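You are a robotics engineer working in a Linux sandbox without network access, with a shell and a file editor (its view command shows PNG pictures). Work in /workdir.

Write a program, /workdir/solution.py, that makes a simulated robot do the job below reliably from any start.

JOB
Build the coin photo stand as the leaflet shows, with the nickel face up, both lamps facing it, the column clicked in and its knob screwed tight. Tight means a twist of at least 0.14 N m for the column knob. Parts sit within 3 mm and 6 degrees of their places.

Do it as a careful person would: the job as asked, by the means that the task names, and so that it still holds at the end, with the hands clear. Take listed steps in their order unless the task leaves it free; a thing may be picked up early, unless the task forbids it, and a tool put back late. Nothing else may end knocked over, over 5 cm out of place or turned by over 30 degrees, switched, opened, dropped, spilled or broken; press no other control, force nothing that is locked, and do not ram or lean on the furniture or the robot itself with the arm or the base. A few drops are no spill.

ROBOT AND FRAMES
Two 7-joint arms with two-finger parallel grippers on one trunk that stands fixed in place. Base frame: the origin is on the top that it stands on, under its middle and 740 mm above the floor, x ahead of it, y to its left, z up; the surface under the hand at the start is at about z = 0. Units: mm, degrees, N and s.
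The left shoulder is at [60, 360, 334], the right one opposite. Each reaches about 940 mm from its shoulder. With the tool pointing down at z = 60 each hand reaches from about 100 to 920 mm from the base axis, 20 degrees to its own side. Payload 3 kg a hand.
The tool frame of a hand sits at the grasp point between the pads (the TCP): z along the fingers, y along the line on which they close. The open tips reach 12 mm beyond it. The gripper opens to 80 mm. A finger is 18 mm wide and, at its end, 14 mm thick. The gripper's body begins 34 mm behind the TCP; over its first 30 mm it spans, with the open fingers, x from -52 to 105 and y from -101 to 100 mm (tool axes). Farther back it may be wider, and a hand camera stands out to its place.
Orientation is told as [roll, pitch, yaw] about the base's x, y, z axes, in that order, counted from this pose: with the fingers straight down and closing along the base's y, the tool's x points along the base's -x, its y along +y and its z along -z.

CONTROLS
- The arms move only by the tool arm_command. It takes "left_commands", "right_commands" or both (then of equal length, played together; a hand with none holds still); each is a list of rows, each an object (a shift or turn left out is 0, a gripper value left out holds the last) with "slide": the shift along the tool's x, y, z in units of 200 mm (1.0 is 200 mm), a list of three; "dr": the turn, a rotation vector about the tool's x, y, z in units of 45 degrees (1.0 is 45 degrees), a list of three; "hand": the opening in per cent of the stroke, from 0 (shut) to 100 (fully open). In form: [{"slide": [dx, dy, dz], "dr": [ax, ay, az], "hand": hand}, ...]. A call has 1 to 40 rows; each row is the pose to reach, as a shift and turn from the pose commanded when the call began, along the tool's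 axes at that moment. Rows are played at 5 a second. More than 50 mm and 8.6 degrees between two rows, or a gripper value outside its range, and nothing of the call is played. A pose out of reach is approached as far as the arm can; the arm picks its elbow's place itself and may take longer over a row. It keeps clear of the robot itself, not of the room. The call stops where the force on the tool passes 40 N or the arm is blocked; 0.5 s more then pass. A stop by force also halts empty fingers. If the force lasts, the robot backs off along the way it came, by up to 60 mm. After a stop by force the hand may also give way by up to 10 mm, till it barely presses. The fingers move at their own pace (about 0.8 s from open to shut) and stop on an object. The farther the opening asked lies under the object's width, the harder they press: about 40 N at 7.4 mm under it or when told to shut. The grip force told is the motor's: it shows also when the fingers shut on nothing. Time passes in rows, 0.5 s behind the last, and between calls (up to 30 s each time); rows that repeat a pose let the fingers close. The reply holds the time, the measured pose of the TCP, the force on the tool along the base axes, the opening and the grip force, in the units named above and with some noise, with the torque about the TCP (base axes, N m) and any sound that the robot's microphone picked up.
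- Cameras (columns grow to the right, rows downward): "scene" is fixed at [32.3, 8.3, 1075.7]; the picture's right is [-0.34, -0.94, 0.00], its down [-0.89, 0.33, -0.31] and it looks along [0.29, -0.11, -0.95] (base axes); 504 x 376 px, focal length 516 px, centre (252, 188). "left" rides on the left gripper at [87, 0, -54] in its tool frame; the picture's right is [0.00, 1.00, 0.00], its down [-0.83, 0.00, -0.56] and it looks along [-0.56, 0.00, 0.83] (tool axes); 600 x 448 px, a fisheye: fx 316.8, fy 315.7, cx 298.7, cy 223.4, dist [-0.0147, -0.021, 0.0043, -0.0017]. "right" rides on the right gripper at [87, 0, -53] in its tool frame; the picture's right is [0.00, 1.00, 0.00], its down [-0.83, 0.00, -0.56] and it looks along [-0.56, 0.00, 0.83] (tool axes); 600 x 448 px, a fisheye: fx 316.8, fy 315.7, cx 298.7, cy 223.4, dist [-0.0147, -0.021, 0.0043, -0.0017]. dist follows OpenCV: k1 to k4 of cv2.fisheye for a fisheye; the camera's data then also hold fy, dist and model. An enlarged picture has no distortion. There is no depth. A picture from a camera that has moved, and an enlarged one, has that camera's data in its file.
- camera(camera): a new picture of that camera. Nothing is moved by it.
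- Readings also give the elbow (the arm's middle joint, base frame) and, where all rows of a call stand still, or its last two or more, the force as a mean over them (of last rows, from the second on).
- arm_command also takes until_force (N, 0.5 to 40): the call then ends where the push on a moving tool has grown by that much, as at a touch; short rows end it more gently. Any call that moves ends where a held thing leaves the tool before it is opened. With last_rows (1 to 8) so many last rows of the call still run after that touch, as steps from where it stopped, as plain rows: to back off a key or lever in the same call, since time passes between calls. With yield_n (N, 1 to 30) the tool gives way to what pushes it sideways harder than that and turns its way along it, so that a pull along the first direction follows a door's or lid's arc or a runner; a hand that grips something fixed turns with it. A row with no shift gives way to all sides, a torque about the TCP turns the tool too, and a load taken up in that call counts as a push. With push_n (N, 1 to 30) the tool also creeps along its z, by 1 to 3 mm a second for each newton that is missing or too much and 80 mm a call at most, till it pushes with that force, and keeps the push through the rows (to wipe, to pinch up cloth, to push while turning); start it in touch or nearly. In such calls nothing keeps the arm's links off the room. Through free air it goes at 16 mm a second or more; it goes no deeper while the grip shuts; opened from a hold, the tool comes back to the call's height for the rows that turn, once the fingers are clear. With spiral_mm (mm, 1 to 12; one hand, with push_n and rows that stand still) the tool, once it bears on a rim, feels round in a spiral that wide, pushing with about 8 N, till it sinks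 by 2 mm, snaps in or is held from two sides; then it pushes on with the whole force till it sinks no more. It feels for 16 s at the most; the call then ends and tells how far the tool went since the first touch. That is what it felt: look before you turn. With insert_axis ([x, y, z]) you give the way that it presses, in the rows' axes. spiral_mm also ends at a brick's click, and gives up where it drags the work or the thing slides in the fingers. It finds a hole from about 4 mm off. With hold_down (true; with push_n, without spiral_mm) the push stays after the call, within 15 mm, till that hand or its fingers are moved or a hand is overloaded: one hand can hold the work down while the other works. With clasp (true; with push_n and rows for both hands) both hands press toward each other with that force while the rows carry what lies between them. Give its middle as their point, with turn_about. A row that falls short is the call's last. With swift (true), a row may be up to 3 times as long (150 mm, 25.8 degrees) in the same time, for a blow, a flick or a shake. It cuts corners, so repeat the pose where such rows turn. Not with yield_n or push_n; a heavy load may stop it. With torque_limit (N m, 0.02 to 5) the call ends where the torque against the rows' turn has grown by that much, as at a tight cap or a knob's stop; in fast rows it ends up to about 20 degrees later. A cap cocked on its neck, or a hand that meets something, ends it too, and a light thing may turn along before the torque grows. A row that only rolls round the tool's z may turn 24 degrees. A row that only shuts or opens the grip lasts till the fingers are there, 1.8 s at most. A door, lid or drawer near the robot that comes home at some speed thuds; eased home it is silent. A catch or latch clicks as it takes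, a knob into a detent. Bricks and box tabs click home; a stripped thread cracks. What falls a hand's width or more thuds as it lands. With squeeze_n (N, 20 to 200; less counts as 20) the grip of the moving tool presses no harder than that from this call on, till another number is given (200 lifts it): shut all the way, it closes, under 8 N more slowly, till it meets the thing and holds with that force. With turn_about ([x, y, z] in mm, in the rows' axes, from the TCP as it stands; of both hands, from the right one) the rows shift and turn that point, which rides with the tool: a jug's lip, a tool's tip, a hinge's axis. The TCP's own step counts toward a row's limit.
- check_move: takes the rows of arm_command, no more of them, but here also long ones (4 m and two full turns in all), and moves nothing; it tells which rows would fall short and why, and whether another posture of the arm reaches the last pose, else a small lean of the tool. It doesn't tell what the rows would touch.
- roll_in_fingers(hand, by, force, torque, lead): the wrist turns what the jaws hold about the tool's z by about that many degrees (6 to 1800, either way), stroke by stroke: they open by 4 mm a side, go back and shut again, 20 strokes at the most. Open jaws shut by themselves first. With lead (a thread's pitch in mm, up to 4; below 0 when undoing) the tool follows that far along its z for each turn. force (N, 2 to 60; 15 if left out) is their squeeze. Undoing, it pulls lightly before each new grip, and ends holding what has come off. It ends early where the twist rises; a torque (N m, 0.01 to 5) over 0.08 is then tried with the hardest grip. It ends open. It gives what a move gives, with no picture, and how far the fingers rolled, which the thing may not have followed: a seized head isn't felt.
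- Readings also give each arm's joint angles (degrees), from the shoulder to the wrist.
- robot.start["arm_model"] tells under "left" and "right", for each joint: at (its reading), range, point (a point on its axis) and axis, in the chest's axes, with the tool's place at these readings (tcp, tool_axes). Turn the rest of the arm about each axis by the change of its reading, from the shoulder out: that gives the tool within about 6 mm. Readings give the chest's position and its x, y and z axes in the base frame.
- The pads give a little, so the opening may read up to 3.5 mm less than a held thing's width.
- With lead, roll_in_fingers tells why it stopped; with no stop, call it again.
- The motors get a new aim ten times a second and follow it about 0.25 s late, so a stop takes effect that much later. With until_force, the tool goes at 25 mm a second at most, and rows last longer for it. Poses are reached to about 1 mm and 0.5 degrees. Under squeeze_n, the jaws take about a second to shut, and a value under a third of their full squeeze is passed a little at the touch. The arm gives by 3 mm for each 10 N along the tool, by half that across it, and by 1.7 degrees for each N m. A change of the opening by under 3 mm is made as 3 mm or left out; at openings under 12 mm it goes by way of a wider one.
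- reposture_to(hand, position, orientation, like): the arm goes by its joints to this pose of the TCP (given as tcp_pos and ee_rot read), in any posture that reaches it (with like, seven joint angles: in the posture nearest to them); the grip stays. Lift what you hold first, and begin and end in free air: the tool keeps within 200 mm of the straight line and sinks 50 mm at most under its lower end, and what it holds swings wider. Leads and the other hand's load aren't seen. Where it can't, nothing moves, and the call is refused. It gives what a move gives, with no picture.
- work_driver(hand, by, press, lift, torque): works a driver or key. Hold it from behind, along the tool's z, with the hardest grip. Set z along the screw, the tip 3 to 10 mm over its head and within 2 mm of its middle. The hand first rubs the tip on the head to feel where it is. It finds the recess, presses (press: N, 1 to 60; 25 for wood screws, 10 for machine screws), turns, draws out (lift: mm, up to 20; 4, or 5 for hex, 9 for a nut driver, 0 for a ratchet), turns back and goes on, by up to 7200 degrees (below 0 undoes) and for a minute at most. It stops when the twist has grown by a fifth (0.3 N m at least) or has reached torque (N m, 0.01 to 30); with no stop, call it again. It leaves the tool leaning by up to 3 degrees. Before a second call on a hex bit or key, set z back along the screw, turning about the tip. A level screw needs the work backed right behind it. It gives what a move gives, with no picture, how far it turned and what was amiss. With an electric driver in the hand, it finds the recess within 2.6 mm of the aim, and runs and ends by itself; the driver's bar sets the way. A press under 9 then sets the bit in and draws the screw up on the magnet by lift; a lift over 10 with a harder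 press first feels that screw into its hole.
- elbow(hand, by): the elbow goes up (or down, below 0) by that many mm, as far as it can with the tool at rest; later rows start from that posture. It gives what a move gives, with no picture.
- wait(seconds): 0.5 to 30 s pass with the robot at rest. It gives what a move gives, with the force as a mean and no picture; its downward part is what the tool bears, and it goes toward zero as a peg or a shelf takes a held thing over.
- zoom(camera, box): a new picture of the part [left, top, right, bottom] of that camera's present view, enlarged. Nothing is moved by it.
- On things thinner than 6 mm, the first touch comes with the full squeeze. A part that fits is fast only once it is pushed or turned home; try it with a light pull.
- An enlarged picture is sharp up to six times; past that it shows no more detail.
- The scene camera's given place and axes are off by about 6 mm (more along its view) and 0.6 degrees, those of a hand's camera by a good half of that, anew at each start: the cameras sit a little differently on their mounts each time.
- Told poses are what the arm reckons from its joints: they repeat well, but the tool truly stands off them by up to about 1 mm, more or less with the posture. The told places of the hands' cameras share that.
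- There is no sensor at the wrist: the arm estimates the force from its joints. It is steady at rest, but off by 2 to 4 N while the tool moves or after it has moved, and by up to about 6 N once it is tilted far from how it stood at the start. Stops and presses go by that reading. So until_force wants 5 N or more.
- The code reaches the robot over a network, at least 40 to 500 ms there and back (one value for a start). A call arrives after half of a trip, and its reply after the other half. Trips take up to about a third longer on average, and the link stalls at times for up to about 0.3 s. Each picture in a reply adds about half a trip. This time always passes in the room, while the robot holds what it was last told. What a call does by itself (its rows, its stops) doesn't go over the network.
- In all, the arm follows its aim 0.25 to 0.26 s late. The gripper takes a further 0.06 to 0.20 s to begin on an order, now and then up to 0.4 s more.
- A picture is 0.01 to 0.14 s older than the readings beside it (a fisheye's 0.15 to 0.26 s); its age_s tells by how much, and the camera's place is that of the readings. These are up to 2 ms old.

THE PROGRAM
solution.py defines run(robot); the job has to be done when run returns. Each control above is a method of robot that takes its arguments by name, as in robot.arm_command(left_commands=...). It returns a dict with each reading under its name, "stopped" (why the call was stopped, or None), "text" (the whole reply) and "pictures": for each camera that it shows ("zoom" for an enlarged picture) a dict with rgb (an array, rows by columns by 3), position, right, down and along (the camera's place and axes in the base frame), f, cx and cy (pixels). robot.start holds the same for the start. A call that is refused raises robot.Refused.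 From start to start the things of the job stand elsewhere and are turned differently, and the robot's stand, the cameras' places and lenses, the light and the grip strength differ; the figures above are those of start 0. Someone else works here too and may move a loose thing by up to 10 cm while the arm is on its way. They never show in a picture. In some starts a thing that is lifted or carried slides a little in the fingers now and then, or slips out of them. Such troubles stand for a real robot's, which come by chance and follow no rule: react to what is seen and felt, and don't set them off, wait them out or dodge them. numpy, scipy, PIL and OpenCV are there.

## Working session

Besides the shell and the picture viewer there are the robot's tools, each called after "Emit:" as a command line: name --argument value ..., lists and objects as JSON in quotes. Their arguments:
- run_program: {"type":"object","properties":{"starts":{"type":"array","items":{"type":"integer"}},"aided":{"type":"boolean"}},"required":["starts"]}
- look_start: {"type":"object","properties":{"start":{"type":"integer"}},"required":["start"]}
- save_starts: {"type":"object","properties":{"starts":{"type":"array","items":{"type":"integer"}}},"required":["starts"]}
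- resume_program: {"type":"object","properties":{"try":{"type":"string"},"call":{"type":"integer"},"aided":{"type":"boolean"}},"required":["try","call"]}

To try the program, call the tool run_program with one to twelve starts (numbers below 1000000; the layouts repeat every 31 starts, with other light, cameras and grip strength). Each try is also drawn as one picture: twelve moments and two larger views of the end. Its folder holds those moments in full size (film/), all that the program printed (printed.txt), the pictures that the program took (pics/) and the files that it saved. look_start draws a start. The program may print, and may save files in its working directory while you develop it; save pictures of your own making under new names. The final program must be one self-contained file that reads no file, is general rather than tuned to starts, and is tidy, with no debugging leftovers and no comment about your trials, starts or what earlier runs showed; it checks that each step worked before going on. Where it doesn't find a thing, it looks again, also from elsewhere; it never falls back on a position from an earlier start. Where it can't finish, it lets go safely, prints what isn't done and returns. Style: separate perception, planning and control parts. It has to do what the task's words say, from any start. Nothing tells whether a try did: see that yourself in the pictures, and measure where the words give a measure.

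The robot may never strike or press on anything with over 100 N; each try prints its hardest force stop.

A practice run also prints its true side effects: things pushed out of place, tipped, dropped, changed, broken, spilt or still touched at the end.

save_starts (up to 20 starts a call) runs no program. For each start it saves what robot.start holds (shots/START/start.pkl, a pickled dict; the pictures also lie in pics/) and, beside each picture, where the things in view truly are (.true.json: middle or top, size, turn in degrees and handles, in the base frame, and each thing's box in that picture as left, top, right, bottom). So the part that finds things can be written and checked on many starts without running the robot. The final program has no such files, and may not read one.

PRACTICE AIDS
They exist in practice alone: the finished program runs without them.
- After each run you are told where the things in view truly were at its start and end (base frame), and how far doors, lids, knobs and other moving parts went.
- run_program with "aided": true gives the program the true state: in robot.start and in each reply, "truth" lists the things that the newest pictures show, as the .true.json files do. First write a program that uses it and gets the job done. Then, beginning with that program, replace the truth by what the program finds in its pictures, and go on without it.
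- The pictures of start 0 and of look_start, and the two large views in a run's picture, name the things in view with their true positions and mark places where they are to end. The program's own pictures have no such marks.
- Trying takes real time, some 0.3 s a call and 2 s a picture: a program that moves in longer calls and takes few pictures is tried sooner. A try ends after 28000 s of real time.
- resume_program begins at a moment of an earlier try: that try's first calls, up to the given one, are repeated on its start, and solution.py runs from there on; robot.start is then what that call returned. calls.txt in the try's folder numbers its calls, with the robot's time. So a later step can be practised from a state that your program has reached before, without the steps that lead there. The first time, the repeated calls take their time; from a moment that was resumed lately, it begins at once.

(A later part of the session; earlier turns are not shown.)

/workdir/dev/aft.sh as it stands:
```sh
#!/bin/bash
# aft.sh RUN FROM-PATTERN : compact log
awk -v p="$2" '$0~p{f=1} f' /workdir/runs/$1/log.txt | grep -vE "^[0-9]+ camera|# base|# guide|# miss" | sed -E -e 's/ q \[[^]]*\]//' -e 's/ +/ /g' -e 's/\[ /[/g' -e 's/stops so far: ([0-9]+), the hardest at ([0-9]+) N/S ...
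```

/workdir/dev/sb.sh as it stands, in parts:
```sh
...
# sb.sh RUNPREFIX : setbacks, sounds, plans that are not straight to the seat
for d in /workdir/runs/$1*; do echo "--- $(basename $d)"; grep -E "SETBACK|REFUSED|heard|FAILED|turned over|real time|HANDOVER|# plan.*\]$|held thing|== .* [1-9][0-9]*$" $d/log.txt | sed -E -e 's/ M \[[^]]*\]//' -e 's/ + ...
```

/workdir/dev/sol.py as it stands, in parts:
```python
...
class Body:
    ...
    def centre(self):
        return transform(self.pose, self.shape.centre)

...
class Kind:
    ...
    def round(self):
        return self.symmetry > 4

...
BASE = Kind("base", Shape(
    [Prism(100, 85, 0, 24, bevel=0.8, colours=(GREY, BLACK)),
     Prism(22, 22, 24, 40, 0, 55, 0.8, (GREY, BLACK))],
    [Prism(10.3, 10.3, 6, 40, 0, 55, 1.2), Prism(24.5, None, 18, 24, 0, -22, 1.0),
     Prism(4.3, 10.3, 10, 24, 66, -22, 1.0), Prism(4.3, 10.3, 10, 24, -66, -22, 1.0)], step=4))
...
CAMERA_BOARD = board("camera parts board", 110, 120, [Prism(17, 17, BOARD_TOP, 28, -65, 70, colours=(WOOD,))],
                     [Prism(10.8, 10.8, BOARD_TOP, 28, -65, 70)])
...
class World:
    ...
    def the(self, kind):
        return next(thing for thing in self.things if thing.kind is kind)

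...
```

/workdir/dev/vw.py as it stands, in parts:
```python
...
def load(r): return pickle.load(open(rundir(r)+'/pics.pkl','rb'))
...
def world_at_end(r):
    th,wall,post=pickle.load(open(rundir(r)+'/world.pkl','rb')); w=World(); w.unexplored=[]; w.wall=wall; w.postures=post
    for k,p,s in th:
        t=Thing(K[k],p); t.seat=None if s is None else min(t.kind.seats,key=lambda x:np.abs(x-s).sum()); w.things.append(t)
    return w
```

```bash
cd /workdir && for s in 16 47 48 49 50 82; do echo "-- $s"; grep -hE " roll |EXPERIMENT" runs/042_start$s/log.txt | sed -E -e 's/by=1800 force=20 torque=0.26 lead=1.0//' -e 's/ w .*M \[[^]]*\]//' | cut -c1-200; done; W=200 dev/aft.sh 042_start82 "EXPERIMENT" | awk '/== diffuser tube 0/{exit} {print}' | grep -v " repo " | head -70
```

```text
-- 16
561 t821 roll l  [ 297.9 -103.9  153.4] [-0.  0. 69.]   fingers rolled: 1090.0 strokes: 7
562 t884 roll l  [ 297.7 -104.   149.1] [ 0.  0. 68.]   fingers rolled: 900.0 strokes: 6
   # EXPERIMENT: screwing interrupted
587 t932 roll l  [ 298.  -104.3  151.3] [  -0.    0. -136.]  STOP fingers rolled: 160.0 strokes: 3 stopped: the twist at the wrist rose to the torque asked for
-- 47
536 t803 roll l  [ 296.8 -104.2  152.8] [ 0.  0. 69.]   fingers rolled: 1090.0 strokes: 7
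   # EXPERIMENT: screwing interrupted
561 t910 roll l  [ 297.4 -103.8  150.1] [   0.   -1. -134.]  STOP fingers rolled: 1055.0 strokes: 8 stopped: the twist at the wrist rose to the torque asked for
-- 48
782 t1253 roll l  [397.6 103.3 154.7] [ -0.  -0. 137.]   hardest press of base, trunk or arm so far: 33 N stops so far: 5 fingers rolled: 1110.0 strokes: 7
   # EXPERIMENT: screwing interrupted
805 t1346 roll l  [397.6 103.4 150.8] [  1.  -0. 142.]   hardest press of base, trunk or arm so far: 33 N stops so far: 5 fingers rolled: 1030.0 strokes: 7
808 t1370 roll l  [398.2 103.3 155.6] [ -0.  -0. -12.]  STOP hardest press of base, trunk or arm so far: 33 N stops so far: 5 fingers rolled: 27.0 strokes: 2 stopped: the twist at the wrist rose to th
-- 49
531 t801 roll l  [354.6 -90.5 153.3] [-1. -0. 81.]   fingers rolled: 1100.0 strokes: 7
   # EXPERIMENT: screwing interrupted
555 t912 roll l  [354.5 -91.2 150.9] [  -1.    0. -107.]  STOP fingers rolled: 1057.0 strokes: 8 stopped: the twist at the wrist rose to the torque asked for
-- 50
614 t837 roll l  [ 286.9 -112.3  152. ] [-1.  0. 69.]   fingers rolled: 1070.0 strokes: 7
615 t902 roll l  [ 287.1 -112.   150. ] [-0.  0. 68.]   fingers rolled: 900.0 strokes: 6
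   # EXPERIMENT: screwing interrupted
651 t968 roll l  [ 286.8 -112.1  150.4] [   0.    0. -149.]  STOP fingers rolled: 179.0 strokes: 4 stopped: the twist at the wrist rose to the torque asked for
-- 82
   # EXPERIMENT failed Traceback (most recent call last):
529 t943 roll l  [406.5 -49.5 154.9] [-1. -0. 81.]   fingers rolled: 1180.0 strokes: 7
   # EXPERIMENT: screwing interrupted
554 t1054 roll l  [407.1 -48.3 150.4] [   0.   -0. -111.]  STOP fingers rolled: 961.0 strokes: 8 stopped: the twist at the wrist rose to the torque asked for
 # EXPERIMENT failed Traceback (most recent call last):
 File "solution.py", line 2598, in _exp
 self.carry(cap, tr, .4)
 ~~~~~~~~~~^^^^^^^^^^^^^
 File "solution.py", line 2333, in carry
 self.pick_up(part, transfer.pick, transfer.hold, needed)
 ^^^^^^^^^^^^^
AttributeError: 'NoneType' object has no attribute 'pick'

 # == coin stage 0
 # inspect 0.75 [-0.47 0.7 -0.29]
 # plan [315.98 167.6 18.24] [-0. -0. 1.] right 0.01 2.83 0.05 seat
96 t188 arm_ r n1 [316.6 166.7 117.8] [-0. -12. 150.] w 61.0 g 0.1 F [-0.2 -0.6 -0.5] M [0.05 0.12 -0.02] 
 # inspect 0.82 [1.07 -0.66 -0. ]
102 t198 arm_ r n1 [316.5 166.9 53.7] [0. 0. 15.] w 61.0 g 0.1 F [0.7 -0.8 -0.3] M [0.23 0.04 -0.01] 
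103 t200 arm_ r n5 il_force=10 [315.9 167.6 28.9] [0. 0. 15.] w 61.0 g 0.1 F [0.3 -0.9 -0.2] M [0.2 0.03 0.13] 
104 t202 arm_ r n4 queeze_n=40.0 [316.1 167.2 29. ] [0. 0. 15.] w 47.0 g 38.9 F [0.8 -0.5 -0.5] M [0.15 0.08 0.08] 
105 t204 arm_ r n7 [316. 167.2 58.8] [0. 0. 15.] w 47.0 g 39.2 F [1.6 -1.1 -3.2] M [0.12 0.17 0.21] 
106 t205 arm_ r n1 [316.4 166.5 88.4] [0. 0. 15.] w 47.0 g 39.1 F [-0.1 0.8 -1.4] M [0. -0.03 -0.03] 
 # held 0.82 [-0.85 0.17 0.61 0.07 0.05 0. ]
112 t213 arm_ r n4 [329.5 -52.4 54. ] [0. 0. 32.] w 47.0 g 38.9 F [1. -1.7 0.2] M [0.42 0.04 -0.01] 
 # held 0.79 [0.31 -0.28 0.08 0.28 -0.2 -0. ]
117 t218 arm_ r n1 [330.2 -52.4 50.1] [1. 0. 32.] w 47.0 g 39.0 F [0.6 -1.9 1.1] M [0.41 -0.13 0. ] 
118 t221 arm_ r n12 il_force=9 [330.3 -52.4 39.3] [0. 0. 32.] w 47.0 g 38.2 F [-1.1 -1.9 3.6] M [0.26 -0.36 0.01] STOP 
 # down [0.27 -0.09 0.4 0.11 -0.15 0.23]
120 t224 arm_ r n1 [330.3 -52.4 39.2] [1. 0. 32.] w 61.0 g 0.2 F [-0.5 -1.6 2.6] M [0.27 -0.32 0. ] 
121 t226 arm_ r n5 [330.5 -52.8 64.4] [1. 0. 32.] w 61.0 g 0.0 F [0.7 -1.3 -2.4] M [0.18 0.18 0.1 ] 
122 t227 arm_ r n1 [330.5 -52.9 93.8] [1. 0. 32.] w 61.0 g 0.1 F [0.6 0.1 -2. ] M [0.05 0.07 0.01] 
 # seated 0.78 [-0.08 0.02 0.57 -0.12 -0.76 0. ]
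 # == nickel capsule 0
 # inspect 0.77 [-0.21 0.26 -0.74]
 # inspect 0.81 [-0.04 0.01 -0.21]
 # plan [223.46 267.19 10.73] [-0.48 -0.02 0.88] right 19.49 29.52 45.0 [310. 120. 8.]
146 t290 arm_ r n1 [366.9 -360.3 642.1] [0. -0. 45.] w 42.9 g 0.1 F [1. -0.9 0.4] M [0.22 0.03 0.13] 
 # inspect 0.79 [1.74 -0.44 0.41]
154 t302 arm_ r n1 [222. 269.3 46.4] [-5. 20. 23.] w 42.9 g 0.1 F [2. -1.1 0.9] M [0.09 0.16 0.04] 
155 t304 arm_ r n5 il_force=10 [223.1 267.7 21.4] [-5. 20. 24.] w 42.9 g 0.0 F [2.6 -1.8 1.1] M [0.13 0.21 0.07] 
156 t307 arm_ r n4 queeze_n=25 [223. 267.7 21.6] [-5. 20. 24.] w 29.2 g 23.2 F [2.7 -1.8 1.2] M [0.13 0.23 0.06] 
157 t309 arm_ r n7 [222.8 267.8 51.8] [-5. 20. 24.] w 29.2 g 22.6 F [1. -3. -2.8] M [0.03 0.07 0.04] 
158 t310 arm_ r n1 [223.2 267.3 81.3] [-5. 20. 24.] w 29.2 g 23.2 F [1.5 -1.1 0.1] M [0.01 0.02 0.21] 
 # held 0.92 [-1.21 -0.3 1.16 0.09 0.02 0.09]
167 t322 arm_ r n5 [306.8 123.2 28.9] [-0. 45. 137.] w 29.2 g 22.7 F [3.3 0. 2.6] M [0.15 0.13 -0.04] 
168 t324 arm_ r n9 il_force=9 [306.5 122.3 23. ] [-0. 45. 137.] w 28.9 g 22.2 F [1.8 0.5 3.3] M [0.24 0.03 -0.01] STOP 
 # down [0.05 0.27 -0.88 -0.11 0.03 -0.13]
170 t327 arm_ r n1 [306.7 122.2 23. ] [-0. 45. 137.] w 42.9 g 0.0 F [2. 0.3 2.8] M [0.25 0. 0.02] 
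171 t329 arm_ r n5 [306.5 122. 47.4] [-0. 45. 137.] w 42.9 g 0.1 F [0.9 0. 0.4] M [-0.02 -0.12 0.05] 
172 t330 arm_ r n1 [306.5 121.7 77.7] [-0. 45. 137.] w 42.9 g 0.2 F [2. -1.3 0.6] M [0.25 -0.09 0.16] 
 # == nickel capsule 1
 # inspect 0.87 [0.94 0.08 0. ]
 # plan [310.94 120.08 13. ] [-0. -0. 1.] right 0.0 3.89 0.04 seat
178 t339 arm_ r n1 [309.7 124.7 104.6] [-0. -12. 90.] w 42.9 g 0.1 F [-1.1 -1.7 -0.3] M [0.26 -0.06 -0.02] 
 # inspect 0.93 [0.44 -0.66 0.03]
183 t345 arm_ r n1 [311.5 120.1 50. ] [0. 0. 47.] w 42.9 g 0.1 F [-0.2 -0.8 1.3] M [0.1 -0.06 0.13] 
184 t346 arm_ r n5 il_force=10 [311.6 119.6 24.7] [0. 0. 47.] w 42.9 g 0.0 F [0.5 -0.7 0.4] M [0. -0.09 0.12] 
185 t349 arm_ r n4 queeze_n=25 [311.5 119.5 24.8] [0. 0. 47.] w 28.5 g 23.1 F [0.5 -0.6 0.4] M [0. -0.08 0.13] 
186 t351 arm_ r n7 [311. 119.7 55. ] [0. 0. 47.] w 28.5 g 23.2 F [1.1 -1.5 -3.3] M [0.14 0.05 0.13] 
187 t352 arm_ r n2 [310.8 119.7 85.1] [0. 0. 47.] w 28.5 g 23.2 F [3.1 -0.9 -1.5] M [0.08 0.21 0.03] 
 # held 0.87 [-0.86 -0.32 1.25 -0.14 -0.05 -0. ]
193 t360 arm_ r n4 [330.3 -52.2 64.9] [0. 0. 2.] w 28.5 g 22.6 F [1.7 -0.5 0.6] M [0.05 0.05 0.05] 
 # held 0.89 [-0.11 -0.36 -0.36 -0.1 -0.08 -0. ]
198 t365 arm_ r n1 [329.9 -52. 60.2] [0. 0. 2.] w 28.5 g 23.2 F [1.7 0.6 1.7] M [-0.05 0.02 0.02] 
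199 t368 arm_ r n11 il_force=9 [330.7 -52.4 51. ] [0. 0. 2.] w 28.5 g 23.1 F [1.1 -1.2 1.3] M [0.19 0. 0.06] STOP 
 # down [0.47 0.07 -0.49 0.29 0.04 0.12]
201 t370 arm_ r n1 [330.1 -52.1 50.8] [-0. 0. 2.] w 43.3 g 0.0 F [0.7 -1.2 0.3] M [0.23 -0.02 0.08] 
202 t372 arm_ r n5 [330.2 -52.5 75. ] [-0. 0. 2.] w 43.3 g 0.0 F [0.7 -0.9 -1.6] M [0.17 0.03 0.14] 
203 t373 arm_ r n1 [329.1 -51.9 105.5] [-0. 0. 2.] w 43.3 g 0.0 F [1.3 -1.7 -2. ] M [0.24 -0.01 0.03] 
 # seated 0.85 [-0.26 0.44 -0.62 -0.15 -0.5 0. ]
```

```bash
cd /workdir && grep -c "leant on" runs/0*/log.txt | grep -v ":0"; grep -ho "the [a-z]* [a-z ]* leant on [a-z ]*, up to [0-9]* N" runs/0*/log.txt | sort | uniq -c; cd dev; export OMP_NUM_THREADS=1; python3 - <<'EOF'
from vw import *
seen={}
for f in sorted(glob.glob('/workdir/runs/*/world.pkl')):
    r=f.split('/')[3]
    try: w=world_at_end(r); seen.setdefault(int(r.split('start')[1])%31,[]).append((round(w.wall),round(w.the(CAMERA_BOARD).centre[1]),round(w.the(BASE).centre[1])))
    except Exception as e: pass
for k in sorted(seen): print(k,[a for a,b,c in seen[k]],seen[k][-1][1:])
print([e[0] for e in load('042_start48')[:9]])
EOF
cat ../src/f_kin.py
```

```text
runs/042_start48/log.txt:9
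      1 the right wrist leant on something, up to 12 N
      1 the right wrist leant on something, up to 17 N
      1 the right wrist leant on something, up to 19 N
      1 the right wrist leant on something, up to 21 N
      1 the right wrist leant on something, up to 27 N
      1 the right wrist leant on something, up to 42 N
      2 the right wrist leant on something, up to 5 N
      1 the right wrist leant on something, up to 6 N
0 [-684, -687, -684] (-329, -76)
1 [-588, -588, -585] (-220, 35)
2 [-582, -585, -588] (-234, 35)
3 [-789, -789, -789, -789] (-422, -156)
4 [-792, -792, -792, -789, -789, -783] (-420, -139)
5 [-582, -579, -579, -582] (-222, 44)
6 [-789, -789, -789, -789, -789, -789] (-439, -153)
7 [-588, -588, -588] (-222, 40)
8 [-585, -585, -585, -585, -594, -588] (-221, 68)
9 [-585, -588, -585, -588] (-221, 47)
10 [-786, -789, -789, -789] (-459, -163)
11 [-681, -684, -681, -681, -690, -684, -684] (-317, -68)
12 [-687, -684] (-297, -56)
13 [-585, -582] (-218, 28)
14 [-588, -588, -588, -585] (-221, 34)
15 [-591, -582] (-215, 64)
16 [-687, -687, -684, -687] (-335, -50)
17 [-585, -585] (-174, 101)
18 [-636, -636] (-270, -37)
19 [-684, -687] (-321, -65)
20 [-678, -681, -684, -687] (-299, -51)
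[8, 13, 17, 20, 28, 33, 37, 40, 44]


# ======================================================================================
# Planning: the arms' kinematics
# ======================================================================================

SIDES = {"left": 1, "right": -1}
JOINT_AXES = (2, 1, 2, 1, 2, 1, 2)
LINKS = np.array([(0, 0, 0), (0, 0, 0), (0, 0, 316), (82.5, 0, 0), (-82.5, 0, 384), (0, 0, 0), (-88, 0, 0)])
TOOL_LENGTH = 207.0
JOINT_LOW = np.array([-164, -99, -164, 6, -164, -33, -209.0])
JOINT_HIGH = np.array([164, 99, 164, 174, 164, 179, 119.0])
PARKED = np.array([0, -35, 0, 105, 0, 110, -45.0])
READY = np.array([0, -25, 0, 135, 0, 70, -45.0])
CAMERA_MOUNT = shift(87, 0, -54) @ turn(Y, -34.2) @ turn(Z, 90)
# Balls that cover an arm: the joint that carries each, its centre there and its radius.
ARM_BALLS = ((2, (0, 0, -70), 62), (2, (0, 0, 0), 62), (3, (0, 55, 0), 68), (3, (0, -55, 0), 68),
             (3, (-82, 0, 70), 62), (3, (-82, 0, 160), 62), (3, (-82, 0, 240), 75),
             (4, (0, 50, -80), 58), (4, (0, -50, -80), 58), (4, (0, 65, 0), 64), (4, (0, -65, 0), 64),
             (5, (-45, 0, 0), 70), (6, (0, 0, -5), 62))
BALL_RADII = np.array([radius for _, _, radius in ARM_BALLS], float)


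def opposite(side):
    return next(other for other in SIDES if other != side)


def shoulder(side):
    return np.array([60, 360 * SIDES[side], 334.0])


def spins(axis, angles):
    """Rotations about a coordinate axis by angles in radians."""
    first, second = (axis + 1) % 3, (axis + 2) % 3
    matrices = np.zeros((len(angles), 3, 3))
    matrices[:, axis, axis] = 1
    matrices[:, first, first] = matrices[:, second, second] = np.cos(angles)
    matrices[:, second, first], matrices[:, first, second] = np.sin(angles), -np.sin(angles)
    return matrices


def forward(side, postures):
    """For each posture, the tool's pose and the centres of the balls that cover the arm."""
    angles = np.radians(np.atleast_2d(postures))
    angles[:, ::2] *= -SIDES[side]
    place, axes, frames = shoulder(side), np.eye(3), []
    for axis, link, angle in zip(JOINT_AXES, LINKS, angles.T):
        place, axes = place + axes @ link, axes @ spins(axis, angle)
        frames.append((place, axes))
    tools = np.tile(np.eye(4), (len(angles), 1, 1))
    tools[:, :3, :3], tools[:, :3, 3] = axes, place + TOOL_LENGTH * axes[:, :, 2]
    return tools, np.stack([frames[joint][0] + frames[joint][1] @ centre for joint, centre, _ in ARM_BALLS], 1)


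def postures_for(side, tool, last_joint=np.arange(-204, 116, 4.0)):
    """The postures that reach a tool pose, solved in closed form for each angle of the last joint."""
    mirror = np.array([1, -SIDES[side], 1])
    axes, place = tool[:3, :3] * mirror * mirror[:, None], (tool[:3, 3] - shoulder(side)) * mirror
    q7 = np.radians(last_joint)
    hand = axes @ spins(2, -q7)
    wrist = place - TOOL_LENGTH * axes[:, 2] - hand @ LINKS[6]
    upper, lower = LINKS[2] + LINKS[3], LINKS[4]
    found = []
    with np.errstate(invalid="ignore"):
        bend = (length(wrist) ** 2 - upper @ upper - lower @ lower) / (2 * length(upper) * length(lower))
        q4 = np.arccos(bend) + np.radians(angle_between(upper, lower))
        in_forearm, in_hand = upper @ spins(1, q4) + lower, np.einsum("nji,nj->ni", hand, wrist)
        swing = np.arccos(in_forearm[:, 2] / np.hypot(in_hand[:, 0], in_hand[:, 2]))
        for q6 in np.array([swing, -swing]) - np.arctan2(in_hand[:, 0], in_hand[:, 2]):
            in_wrist = np.einsum("nij,nj->ni", spins(1, q6), in_hand)
            q5 = np.arctan2(in_forearm[:, 1], in_forearm[:, 0]) - np.arctan2(in_wrist[:, 1], in_wrist[:, 0])
            arm = hand @ spins(1, -q6) @ spins(2, -q5) @ spins(1, -q4)
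            for sign in (1, -1):
                q1 = np.arctan2(sign * arm[:, 1, 2], sign * arm[:, 0, 2])
                q3 = np.arctan2(sign * arm[:, 2, 1], -sign * arm[:, 2, 0])
                angles = np.degrees([q1, sign * np.arccos(arm[:, 2, 2]), q3, q4, q5, q6])
                found.append(np.vstack([(angles + 180) % 360 - 180, last_joint]).T)
    found = np.concatenate(found)
    return found[np.all((found > JOINT_LOW + 4) & (found < JOINT_HIGH - 4), axis=1)]


def posture_near(side, tool, posture):
    """The posture for a tool pose that is nearest to a given one, or None."""
    found = postures_for(side, tool, posture[6] + np.arange(-40, 40.1, 1))
    return found[length(found - posture).argmin()] if len(found) else None


def strain(postures):
    """How unwelcome postures are: twisted, near the joints' stops, nearly stretched or folded."""
    room = np.minimum(postures - JOINT_LOW, JOINT_HIGH - postures)
    return ((postures[:, 2] / 70) ** 2 + (postures[:, 4] / 120) ** 2 + (postures[:, 0] / 120) ** 2
            + (np.maximum(0, 22 - room) ** 2).sum(1) / 120
            + np.maximum(0, 55 - postures[:, 3]) / 10 + np.maximum(0, postures[:, 3] - 162))
```

View /workdir/runs/042_start48/film.png

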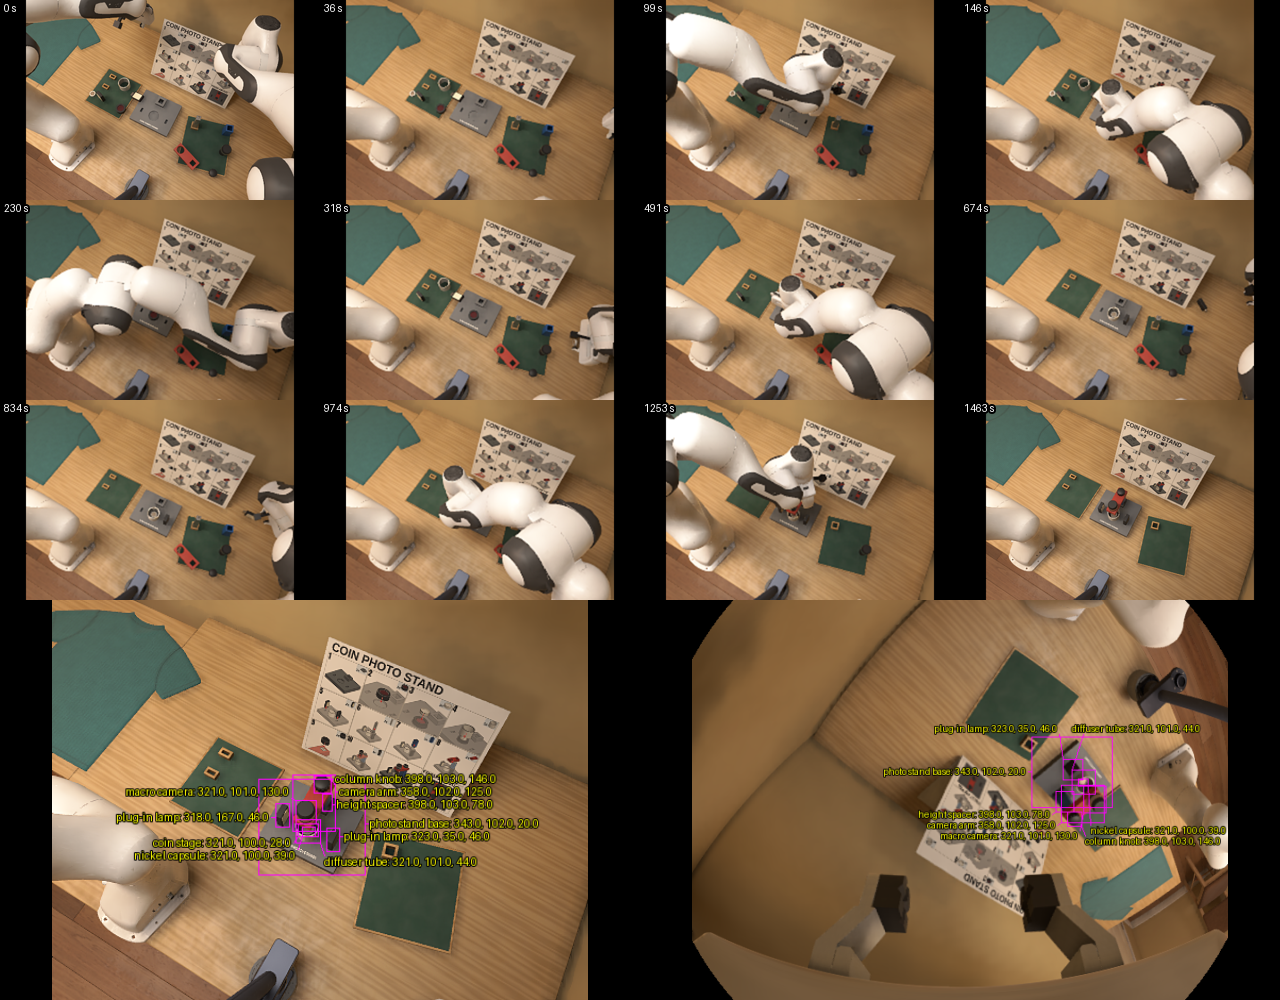

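```bash
cd /workdir && ls && ls dev && cat build.sh && wc -l src/*.py && grep -n "WALL\|wall" src/*.py
```

```text
__pycache__
build.sh
dev
pics
runs
shots
solution.py
src
start0
aft.sh
bound.pkl
cache.py
cal.pkl
cam0.py
common.py
cs.pkl
cs.py
det.py
e1.py
e2.py
e3.py
edit.py
ev.sh
exp1.py
exp_foot.py
exp_knob.py
exp_pop.py
fd2.py
fd3.py
fd4.py
fd5.py
final.py
final_solution.py
fitdims.py
grid.py
kin.py
l.py
lg.sh
lib0.py
m.png
m1.py
m2.png
mem.py
mont.py
o1.txt
o2.txt
ov.py
ov0.png
ov1.png
pl.py
pl_a.txt
pl_b.txt
pr.py
pr2.py
probe1.py
resume.py
sb.sh
show.py
sol.py
solution_backup.py
src_bak_022
src_bak_023
src_bak_024
src_bak_029
src_bak_034
src_bak_035
src_bak_040
t1.py
t10.py
t11.py
t12.py
t13.py
t14.py
t15.py
t16.py
t17.py
t18.py
t19.py
t2.py
t20.py
t21.py
t22.py
t23.py
t24.py
t25.py
t26.py
t27.py
t28.py
t29.pkl
t29.py
t3.py
t30.py
t31.py
t32.py
t33.py
t34.py
t35.py
t4.py
t5.py
t6.py
t7.py
t7b.py
t8.py
t9.pkl
t9.py
tail.py
vw.py
why.py
world0.pkl
world1.pkl
world10.pkl
world12.pkl
world13.pkl
world2.pkl
world20.pkl
world3.pkl
world4.pkl
world5.pkl
world6.pkl
world8.pkl
world9.pkl
#!/bin/sh
cd /workdir; cat src/*.py > dev/sol.py; cat dev/sol.py dev/tail.py > solution.py
   260 src/a_geometry.py
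   188 src/b_shapes.py
   216 src/c_view.py
   183 src/d_detect.py
   188 src/e_track.py
    93 src/f_kin.py
   662 src/g_plan.py
   212 src/h_control.py
   529 src/i_task.py
  2531 total
src/a_geometry.py:211:        wall, tangents = hole.outline(self.step)
src/a_geometry.py:212:        return [(wall + hole.z0 * Z, wall + hole.z0 * Z, tangents),
src/a_geometry.py:213:                (wall + hole.z1 * Z, wall + (hole.z1 - hole.bevel) * Z, tangents)]
src/b_shapes.py:174:NEAREST_WALL = -585.0
src/d_detect.py:173:def find_wall(views):
src/d_detect.py:174:    """Where the wall on the right meets the table."""
src/d_detect.py:175:    line = np.stack(np.meshgrid(np.arange(180.0, 740, 8), np.arange(NEAREST_WALL + 20, -900, -3), [0]), -1)[:, :, 0]
src/d_detect.py:183:    return line[score.argmax(), 0, 1] + 10 if score.max() > 0.55 else NEAREST_WALL
src/g_plan.py:81:        self.wall = NEAREST_WALL
src/g_plan.py:142:        return [*room_bodies(self.wall), *self.unexplored, arm, *self.blockers(*ignore)]
src/g_plan.py:154:def room_bodies(wall):
src/g_plan.py:155:    """The table, the walls, the shelf and the robot's fixed parts."""
src/g_plan.py:157:              Prism(2000, 200, 0, 2000, 0, wall - 200), *ROBOT_FEET.shape.solids]
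src/i_task.py:90:        world.wall, world.unexplored = find_wall(views), [LOW_LAYER] * bool(self.missing())
```

```bash
cd /workdir && cat src/i_task.py
```

```text
# ======================================================================================
# Control: looking round
# ======================================================================================

CLEAR_HEIGHT = 330.0
# Places of the left tool (x, y, yaw, pitch) from which its camera overlooks the table.
SURVEYS = (((393, 430, 0, 20), (484, 300, 0, 33), (350, 170, 0, 17), (452, 30, 0, 28)),
           ((330, 400, -40, 5), (520, 380, -60, 15), (480, 150, -120, 10), (300, 60, -60, 10)))
SEARCH_ORDER = (BASE, LEAFLET, STAGE_BOARD, CAMERA_BOARD, ARM, SPACER, STAGE, COLUMN, CAMERA, TUBE, CAPSULE,
                KNOB, LAMP)


def note(*words):
    pass


def detail(thing):
    return thing.centre, thing.shape.radius + 8


class Scout:
    """Moves the hands' cameras about and keeps the model of the world up to date."""

    def __init__(self, robot):
        self.world = World()
        self.arms = {side: Arm(robot, side, self.world) for side in SIDES}
        self.arm = self.arms["left"]

    def use(self, side):
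        """Makes one arm the working arm; the other gets out of its way."""
        for arm in self.arms.values():
            if arm.side != side:
                arm.park()
        self.arm = self.arms[side]
        return self.arm

    def survey(self, stations):
        """Views of the whole table from above."""
        views = []
        for side in sorted(SIDES, key=lambda side: side != self.arm.side):
            arm, sign = self.use(side), SIDES[side]
            for x, y, yaw, pitch in stations:
                tool = shift(x, sign * y, 318) @ turn(Z, sign * yaw) @ turn(Y, pitch) @ DOWN
                posture = best_posture(side, tool, [], self.world.obstacles(side), arm.posture)[0]
                if posture is not None:
                    arm.travel(tool, posture)
                    views += arm.look()
        return views

    def view(self, thing, earlier, details=1):
        """Views of a thing from a good place that differs from the earlier ones."""
        arm = self.arm
        for tool, posture in plan_look(self.world, arm.side, arm.posture, thing, earlier):
            with suppress(NoWay):
                arm.travel(tool, posture)
                return arm.look(*[detail(thing)] * details)
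        return []

    def missing(self):
        return [kind for kind in SEARCH_ORDER if self.world.count(kind) < max(1, STEPS.count(kind))]

    def search(self, views, hints=()):
        """Looks in some views for all things whose place isn't known."""
        world = self.world
        for kind in self.missing() if views else ():
            wanted = max(1, STEPS.count(kind)) - world.count(kind)
            for _, thing in find(kind, views, world.things, wanted, hints):
                note("found", kind.name, _, thing.centre, thing.pose[:3, 2])
                world.add(thing)

    def explore(self):
        """Finds all things, and how the cameras sit on their mounts."""
        world = self.world
        for arm in self.arms.values():
            arm.go(raised(arm.tool, max(0, CLEAR_HEIGHT - arm.tool[2, 3])))
        views = []
        for stations in SURVEYS:
            views += self.survey(stations)
            if not world.count(BASE):
                world.things = [thing for _, thing in find(BASE, views, [])]
                for base in world.things:
                    calibrate(base, views, (8, 5, 3, 2, 1.2, 0.8))
            self.search(views)
            if not self.missing():
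                break
        if not world.count(BASE) or not world.count(LEAFLET):
            raise Setback("the stand's base or the leaflet can't be found")
        world.wall, world.unexplored = find_wall(views), [LOW_LAYER] * bool(self.missing())
        base = world.the(BASE)
        for side in sorted(SIDES, key=lambda side: side != self.arm.side):
            self.use(side)
            close = []
            for _ in range(3):
                close += self.view(base, close)
            views += close
        before = base.centre
        calibrate(base, views, (14, 9, 5, 3, 2, 1.2, 0.8, 0.5, 0.35), world.blockers(base))
        for thing in world.things:      # the views from above have shown all things off by the same way
            if thing is not base:
                thing.pose = pose((base.centre - before) * (1, 1, 0)) @ thing.pose
        self.search(views)
        world.unexplored = []
        for part in world.loose_parts():
            part.views = best_views(part.kind, part.centre, views, 6)
            measure(part, part.views, world.blockers(part))
            orient(part, views, world.blockers(part))

    def track_base(self, views):
        """Follows the base if it has been nudged; raises if neither it nor a part on it shows at its place."""
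        world, base = self.world, self.world.the(BASE)
        trial = base.at(base.pose)
        support = measure_base(trial, views, world.blockers(base))
        note("base", support, pose_to_twist(inverse(base.pose) @ trial.pose))
        if support > 0.45:
            world.move_base(trial.pose)
        elif not any(support_in_place(part, views, world.blockers(part)) > 0.55
                     for part in world.parts() if part.seat is not None):
            raise Misplaced(base)

    def check_others(self, views, known):
        """Raises if a wide view shows that some other part has been moved."""
        for part in self.world.movable_parts():
            if part is not known and has_left(part, views[:1], self.world.blockers(part)):
                if part.seat is not None:
                    self.track_base(views[:1])
                raise Misplaced(part)

    def search_seats(self, lost):
        """Looks for a lost part in and over the seats that it was near."""
        world, kind = self.world, lost.kind
        for seat in world.free_seats(kind) if world.count(BASE) else ():
            goal, views = Thing(kind, world.seat_pose(seat)), []
            if kind in self.missing() and length((goal.centre - lost.centre)[:2]) < 110:
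                for _ in range(2):
                    views += self.view(goal, views)
                part = find_at_seat(kind, goal.pose, views, world.blockers())
                if part:
                    world.add(part)
                    if is_home(part, goal.pose) and kind not in FASTENED:
                        part.pose, part.seat = goal.pose, seat

    def find_again(self, lost=None):
        """Looks for what is missing: first round where it was last seen, then all over the table."""
        world, views = self.world, []
        world.forget(lost)
        self.arm.rise(240)
        world.unexplored = [LOW_LAYER]
        if lost:
            self.search_seats(lost)
        for stations in (None, *SURVEYS)[not lost:]:
            if not self.missing():
                break
            if stations:
                views += self.survey(stations)
            for _ in range(0 if stations else 3):
                views += self.view(Thing(SURROUNDINGS, pose(lost.centre * (1, 1, 0))), views, 0)
            for part in world.loose_parts():
                if has_left(part, views, world.blockers(part)):
                    world.forget(part)
            self.search(views, [lost.centre] if lost else [])
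        world.unexplored = []


# ======================================================================================
# Control: the job
# ======================================================================================

HOVER = 9.0
SEATED = 1.5
LIGHT, GENTLE, FIRM = 8.0, 14.0, 36.0       # pushes, in newtons
KNOB_TORQUE, KNOB_LEAD = 0.26, 1.0
NUDGES = [0 * X, *(1.1 * turn(Z, heading)[:3, 0] for heading in (0, 180, 60, 240, 120, 300))]
ATTEMPTS, SEARCHES = 20, 4


class Builder(Scout):
    """Carries out the leaflet's steps."""

    def __init__(self, robot):
        super().__init__(robot)
        self.grasp = None       # the grasp that the hand is at or on its way to
        self.lost = None        # a thing that was found missing from its place

    def build(self):
        """Works till the stand is seen complete; raises if a step fails too often."""
        self.explore()
        attempts = Counter()
        while attempts[steps := self.world.undone()] < ATTEMPTS:
            note("==", steps[0].name if steps else "review", attempts[steps])
            if COLUMN not in steps and not self.world.clicked:
                raise Setback("the column has come out of its catch")
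            try:
                self.withdraw()
                self.find_what_is_needed()
                if not self.world.undone():
                    return self.review()
                self.advance(attempts[steps])
            except (Setback, self.arm.robot.Refused) as error:
                self.learn_from(error)
            attempts[steps] += 1
        raise Setback("a step failed too often")

    def learn_from(self, error):
        """Keeps in mind what has to be looked for again, or which grasp has failed."""
        note("SETBACK", error)
        print(f"Trying again: {error}.")
        if isinstance(error, Misplaced):
            self.lost = error.thing
        elif self.grasp:
            self.world.failures.append((self.grasp, np.inf if isinstance(error, NoWay) else 4))

    def leave(self):
        """Lets go of what is still held and takes the hand away from the work."""
        for _ in range(3):
            try:
                self.withdraw()
                return self.arm.park()
            except (Setback, self.arm.robot.Refused) as error:
                self.learn_from(error)

    def find_what_is_needed(self):
        world, lost = self.world, self.lost
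        self.grasp = self.lost = None
        for searches in itertools.count():
            if not lost and world.count(BASE) and (world.next_parts() or not world.undone()):
                return
            if searches == SEARCHES:
                raise LookupError("a part can't be found")
            self.find_again(lost)
            lost = None

    def review(self):
        """Looks once more at the parts that stand free on the base."""
        for part in self.world.parts():
            if part.kind in (TUBE, LAMP):
                self.confirm(part, self.view(part, []))

    def advance(self, attempt):
        """Takes the next part to its seat or nearer to it; if it is shut in, moves its neighbour instead."""
        parts = self.world.next_parts()
        part, needed = parts[attempt // 3 % len(parts)], max(0.3, 0.48 - 0.05 * attempt)
        plan = self.prepare(part, plan_transfer, needed)
        if plan is None:
            part = in_the_way(self.world, part)
            plan = part and self.prepare(part, plan_moving, needed)
        if plan is None:
            raise Setback(f"there is no way to grasp the {parts[0].kind.name}")
        note("plan", part.centre, part.pose[:3, 2], plan[0].side, angle_between(plan[0].tool[:3, 2], -Z), *(["HANDOVER"] if isinstance(plan, Handover) else ["DRAG", plan.way] if isinstance(plan, Drag) else [plan.cost, angle_between(plan.place.tool[:3, 2], -Z), "seat" if plan.seat is not None else plan.goal[:3, 3]]))
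        {Transfer: self.carry, Handover: self.hand_over, Drag: self.drag}[type(plan)](part, plan, needed)

    def withdraw(self):
        """Sets down what the hand still holds and lifts the hand off the work."""
        arm, part = self.arm, self.arm.held
        if part:
            if spare_room(arm.tool[None], arm.opening, arm.load, self.world.obstacles(arm.side, part)).min() < 15:
                arm.move(raised(arm.tool, 25 + self.world.depth(part)), SLOW)
            self.check_hold()
            transfer = plan_putting_away(self.world, part, arm.side, Hold(0, arm.width + 1, inverse(arm.hold)))
            if transfer is None:
                raise Setback(f"there is no place for the {part.kind.name}")
            self.deliver(transfer)
        if arm.opening < 8:
            arm.open(30)
        if spare_room(arm.tool[None], arm.opening, None, self.world.obstacles(arm.side)).min() < 12:
            arm.move(pose(40 * way_out(arm.tool)) @ arm.tool, SLOW)

    def inspect(self, part, views, needed):
        """Refines a part's pose with new views, if they show that it is still there."""
        blockers = self.world.blockers(part)
        trial = part.at(part.pose)
        support = measure(trial, views, blockers)
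        note("inspect", support, trial.centre - part.centre)
        if support < needed or length(trial.centre - part.centre) > 8:
            raise Misplaced(part)
        self.check_others(views, part)
        if length(trial.centre - part.centre) > 3:
            part.pose, part.views = trial.pose, []
        part.views = views + part.views[:4]
        measure(part, part.views, blockers)

    def examine(self, part, needed):
        """Looks at a part from near; from two sides unless it lies flat."""
        seen = []
        for index in range(2):
            views = self.view(part, seen) if index == 0 or not is_flat(part) else []
            if views:
                self.inspect(part, views, needed)
                seen += views
        orient(part, part.views, self.world.blockers(part))

    def prepare(self, part, planner, needed):
        """Examines a part with the arm that suits it; returns what the planner makes of it."""
        def plan(method, cost_of_change):
            unroll(part)
            return method(self.world, part, {side: cost_of_change * (side != self.arm.side) for side in SIDES})

        draft = plan(plan_usual, 1.5)
        self.use(draft.pick.side if draft
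                 else max(SIDES, key=lambda side: len(plan_look(self.world, side, PARKED, part))))
        self.examine(part, needed)
        return plan(planner, 5)

    def reach(self, part, grasp, needed):
        """Brings the fingers to a part, with a last look on the way; returns the tool pose that fits it."""
        arm, self.grasp = self.use(grasp.side), grasp
        approach = inverse(part.pose) @ grasp.tool
        arm.open(grasp.opening)
        arm.travel(pose(APPROACH * way_out(grasp.tool)) @ grasp.tool, grasp.posture)
        self.inspect(part, arm.look(detail(part)), needed)
        tool = part.pose @ approach
        arm.go(pose((APPROACH - 5) * way_out(tool)) @ tool, SLOW)
        arm.move(tool, SLOW, until_force=10)
        if apart(arm.tool, tool) > 3:
            raise Setback("the fingers met something")
        return tool

    def drag(self, part, plan, needed):
        """Pulls a part over the table with a light push on its top."""
        self.reach(part, plan.touch, needed)
        arm = self.arm
        arm.press(LIGHT, 8)
        arm.move(pose(plan.way) @ arm.tool, CREEP, push_n=LIGHT, insert_axis=arm.downward)
        part.pose, part.views = pose(plan.way) @ part.pose, []
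        arm.go(raised(arm.tool, APPROACH), SLOW)

    def carry(self, part, transfer, needed):
        """Carries out a transfer; a part whose catch or thread has taken already is left in its seat."""
        try:
            self.pick_up(part, transfer.pick, transfer.hold, needed)
        except Stuck:
            if part.kind not in FASTENED or transfer.seat is None:
                raise
            self.finish(part, transfer, transfer.goal)
        else:
            self.deliver(transfer)

    def pick_up(self, part, pick, hold, needed):
        depth, tool = self.world.depth(part), self.reach(part, pick, needed)
        arm = self.arm
        try:
            arm.take(part, hold.width, tool @ inverse(hold.tool))
        except Setback:
            arm.open(pick.opening + 6)
            raise
        part.views = []
        if depth and not arm.move(raised(arm.commanded, depth), SLOW, until_force=12):
            arm.open(pick.opening)
            raise Stuck(f"the {part.kind.name} is stuck in its seat")
        for pace in (SLOW, FAST):
            with suppress(NoWay):
                arm.go(raised(arm.commanded, 30), pace)

    def hand_over(self, part, plan, needed):
        """Takes a part up and passes it to the other hand, which becomes the working one."""
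        self.pick_up(part, plan.pick, plan.hold, needed)
        giver, taker = self.arm, self.arms[plan.take.side]
        giver.travel(plan.give.tool, plan.give.posture)
        self.check_hold()
        tool, leaver = part.pose @ plan.new_hold.tool, taker
        taker.open(plan.take.opening)
        taker.travel(tool @ shift(z=-HANDS_APART), plan.take.posture)
        try:
            taker.go(tool @ shift(z=-45))
            if not taker.move(tool, SLOW, until_force=10) or apart(taker.tool, tool) > 4:
                raise Setback("the hands can't meet")
            taker.take(part, plan.new_hold.width, part.pose)
            self.arm, leaver = taker, giver
        finally:
            leaver.open((plan.give if leaver is giver else plan.take).opening)
            leaver.move(leaver.tool @ shift(z=-40), SLOW)
            leaver.move(leaver.tool @ shift(z=40 - HANDS_APART))
            leaver.park()

    def check_hold(self):
        """Measures how the part sits in the fingers; returns the views."""
        arm, part = self.arm, self.arm.held
        views = arm.look((part.pose[:3, 3], length(part.shape.high[:2]) + 14), detail(part))
        measure_held(part, arm.tool, views, self.world.blockers(part))
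        arm.hold = inverse(arm.tool) @ part.pose
        return views

    def aim(self, transfer):
        """Measures the held part and its seat in the same views; returns the part's goal."""
        world, part, views = self.world, self.arm.held, self.check_hold()
        if transfer.seat is None:
            return transfer.goal
        self.track_base(views)
        self.check_others(views, part)
        seat = world.seat_pose(transfer.seat)
        if part.kind is CAMERA:
            guide = world.the(ARM)
            spreads = (1.5, 1.5, 0.3, 0.3, 0.3, 2)
            fit_pose(guide, views, (2, 1.2, 0.7, 0.45), guide.pose, spreads, world.blockers(guide))
            note("guide", pose_to_twist(inverse(world.seat_pose(guide.seat)) @ guide.pose))
            seat[:2, 3] = (guide.pose @ inverse(guide.seat) @ transfer.seat)[:2, 3]
        goals = [seat @ twin for twin in part.kind.twins]
        return min(goals, key=lambda goal: np.abs(goal - transfer.goal)[:3, :3].sum())

    def line_up(self, goal, height):
        """Brings the held part to a height over its goal; returns the tool's pose that would bring it home."""
        arm, part = self.arm, self.arm.held
        arm.go(raised(goal, height) @ inverse(arm.hold), SLOW)
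        miss = (goal[:3, 3] - part.pose[:3, 3]) * (1, 1, 0)
        note("miss", miss)
        return pose(miss * (np.abs(miss) > 0.6)) @ goal @ inverse(arm.hold)

    def lower(self, goal, entry):
        """Lowers the held part onto or into its goal till it meets something."""
        arm, home = self.arm, self.line_up(goal, entry + 5)
        if arm.move(raised(home, entry - 12 if entry > 7 else -7), CREEP, until_force=9) and entry > 7:
            arm.move(raised(home, -7), 4, until_force=11)
        note("down", pose_to_twist(inverse(goal) @ arm.held.pose))

    def ease_in(self, goal):
        """Feels for the way home without a push; returns whether the held part got there."""
        arm, part, kind = self.arm, self.arm.held, self.arm.held.kind
        for nudge in NUDGES:
            if not arm.feel(raised(self.line_up(pose(nudge) @ goal, kind.entry + 4), kind.drop)):
                self.check_hold()
            note("down", pose_to_twist(inverse(goal) @ part.pose))
            if part.pose[2, 3] - goal[2, 3] < kind.drop + SEATED or not self.world.clicked:
                return True
        return False

    def insert(self, transfer):
        """Brings the held part home; returns its goal, or None if it doesn't go in."""
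        arm, part, kind = self.arm, self.arm.held, self.arm.held.kind

        def gap():
            return part.pose[2, 3] - goal[2, 3] - kind.thread

        goal = self.aim(transfer)
        arm.go(raised(goal, kind.entry + HOVER) @ inverse(arm.hold), SLOW)
        goal, stalls = self.aim(transfer), 0
        if kind.drop:
            return goal if self.ease_in(goal) else None
        self.lower(goal, kind.entry)
        while gap() > SEATED and stalls < 2:
            before = gap()
            if stalls and before > max(SEATED + 1, kind.entry - kind.thread - 4):
                arm.press(GENTLE, 8, spiral_mm=3)
            else:
                arm.press(kind.push if stalls else GENTLE, 8 + int(before / 3))
            self.check_hold()
            note("gap", pose_to_twist(inverse(goal) @ part.pose))
            if length((part.pose - goal)[:2, 3]) > 5:
                return None
            stalls = 0 if gap() < before - 1.5 else stalls + 1
        if kind is COLUMN and (gap() < 6 or self.world.clicked):
            return goal if self.click_in() else None
        return goal if gap() < SEATED + 1 else None

    def click_in(self):
        """Pushes the column home; returns whether it was heard to click."""
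        arm, world = self.arm, self.world
        for _ in range(2):
            if not world.clicked:
                arm.press(COLUMN.push, 8)
        if not world.clicked:
            arm.move(raised(arm.tool, -20), CREEP, until_force=FIRM)
        return world.clicked

    def tighten(self, goal):
        """Screws the knob down, with the fingertips kept off what it clamps; returns whether it got tight."""
        arm = self.arm
        station = np.append(arm.tool[:2, 3], goal[2, 3] + 20)
        for _ in range(6):
            tight = arm.screw(KNOB_TORQUE, KNOB_LEAD)
            if tight or arm.stopped:
                return tight
            arm.open(50)
            arm.move(pose(station, (align(arm.tool[:3, 2], -Z) @ arm.tool)[:3, :3]), SLOW)
        return False

    def confirm(self, part, views):
        """Raises unless a part is seen in its seat; before that, it looks from other sides."""
        for look_again in (True, True, False):
            seen = find_at_seat(part.kind, part.pose, views, self.world.blockers(part))
            if seen and is_home(seen, part.pose):
                return self.check_others(views, part)
            views = views + (self.view(part, views) if look_again else [])
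        raise Misplaced(part)

    def deliver(self, transfer):
        """Carries the held part to its seat or to a place to set it down, and lets it go there."""
        arm, part, self.grasp = self.arm, self.arm.held, transfer.place
        entry = part.kind.entry if transfer.seat is not None else 0
        like = posture_near(arm.side, raised(transfer.place.tool, entry + 28), transfer.place.posture)
        arm.travel(raised(transfer.goal, entry + 28) @ inverse(arm.hold), like)
        if transfer.seat is None:
            goal = self.aim(transfer)
            self.lower(goal, 0)
        else:
            for _ in range(3):
                goal = self.insert(transfer)
                if goal is not None:
                    break
                arm.go(raised(arm.tool, transfer.goal[2, 3] + entry + 22 - part.pose[2, 3]), SLOW)
            else:
                raise Setback(f"the {part.kind.name} doesn't go in")
        self.finish(part, transfer, goal)

    def finish(self, part, transfer, goal):
        """Lets a part go at its goal, the knob once it is screwed down, and sees that it has stayed there."""
        arm = self.arm
        tight = part.kind is not KNOB or transfer.seat is None or self.tighten(goal)
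        arm.open(transfer.place.opening)
        part.pose = settled(part.at(goal)) if transfer.seat is None else goal
        if tight and transfer.seat is not None:
            part.seat, self.world.failures = transfer.seat, []
        with suppress(NoWay):
            arm.go(pose(25 * way_out(arm.tool)) @ arm.tool, SLOW)
            arm.go(pose(30 * way_out(arm.tool)) @ arm.commanded)
        if part.seat is not None and part.kind not in FASTENED:
            self.confirm(part, arm.look(detail(part)))


def run(robot):
    builder = Builder(robot)
    try:
        builder.build()
        print("The stand is built.")
    except Exception as error:
        undone = [kind.name for kind in builder.world.undone()] or ["the last check"]
        print(f"Stopped: {error}. Not done: {', '.join(undone)}.")
        note("FAILED", _tb.format_exc())
    builder.leave()
```

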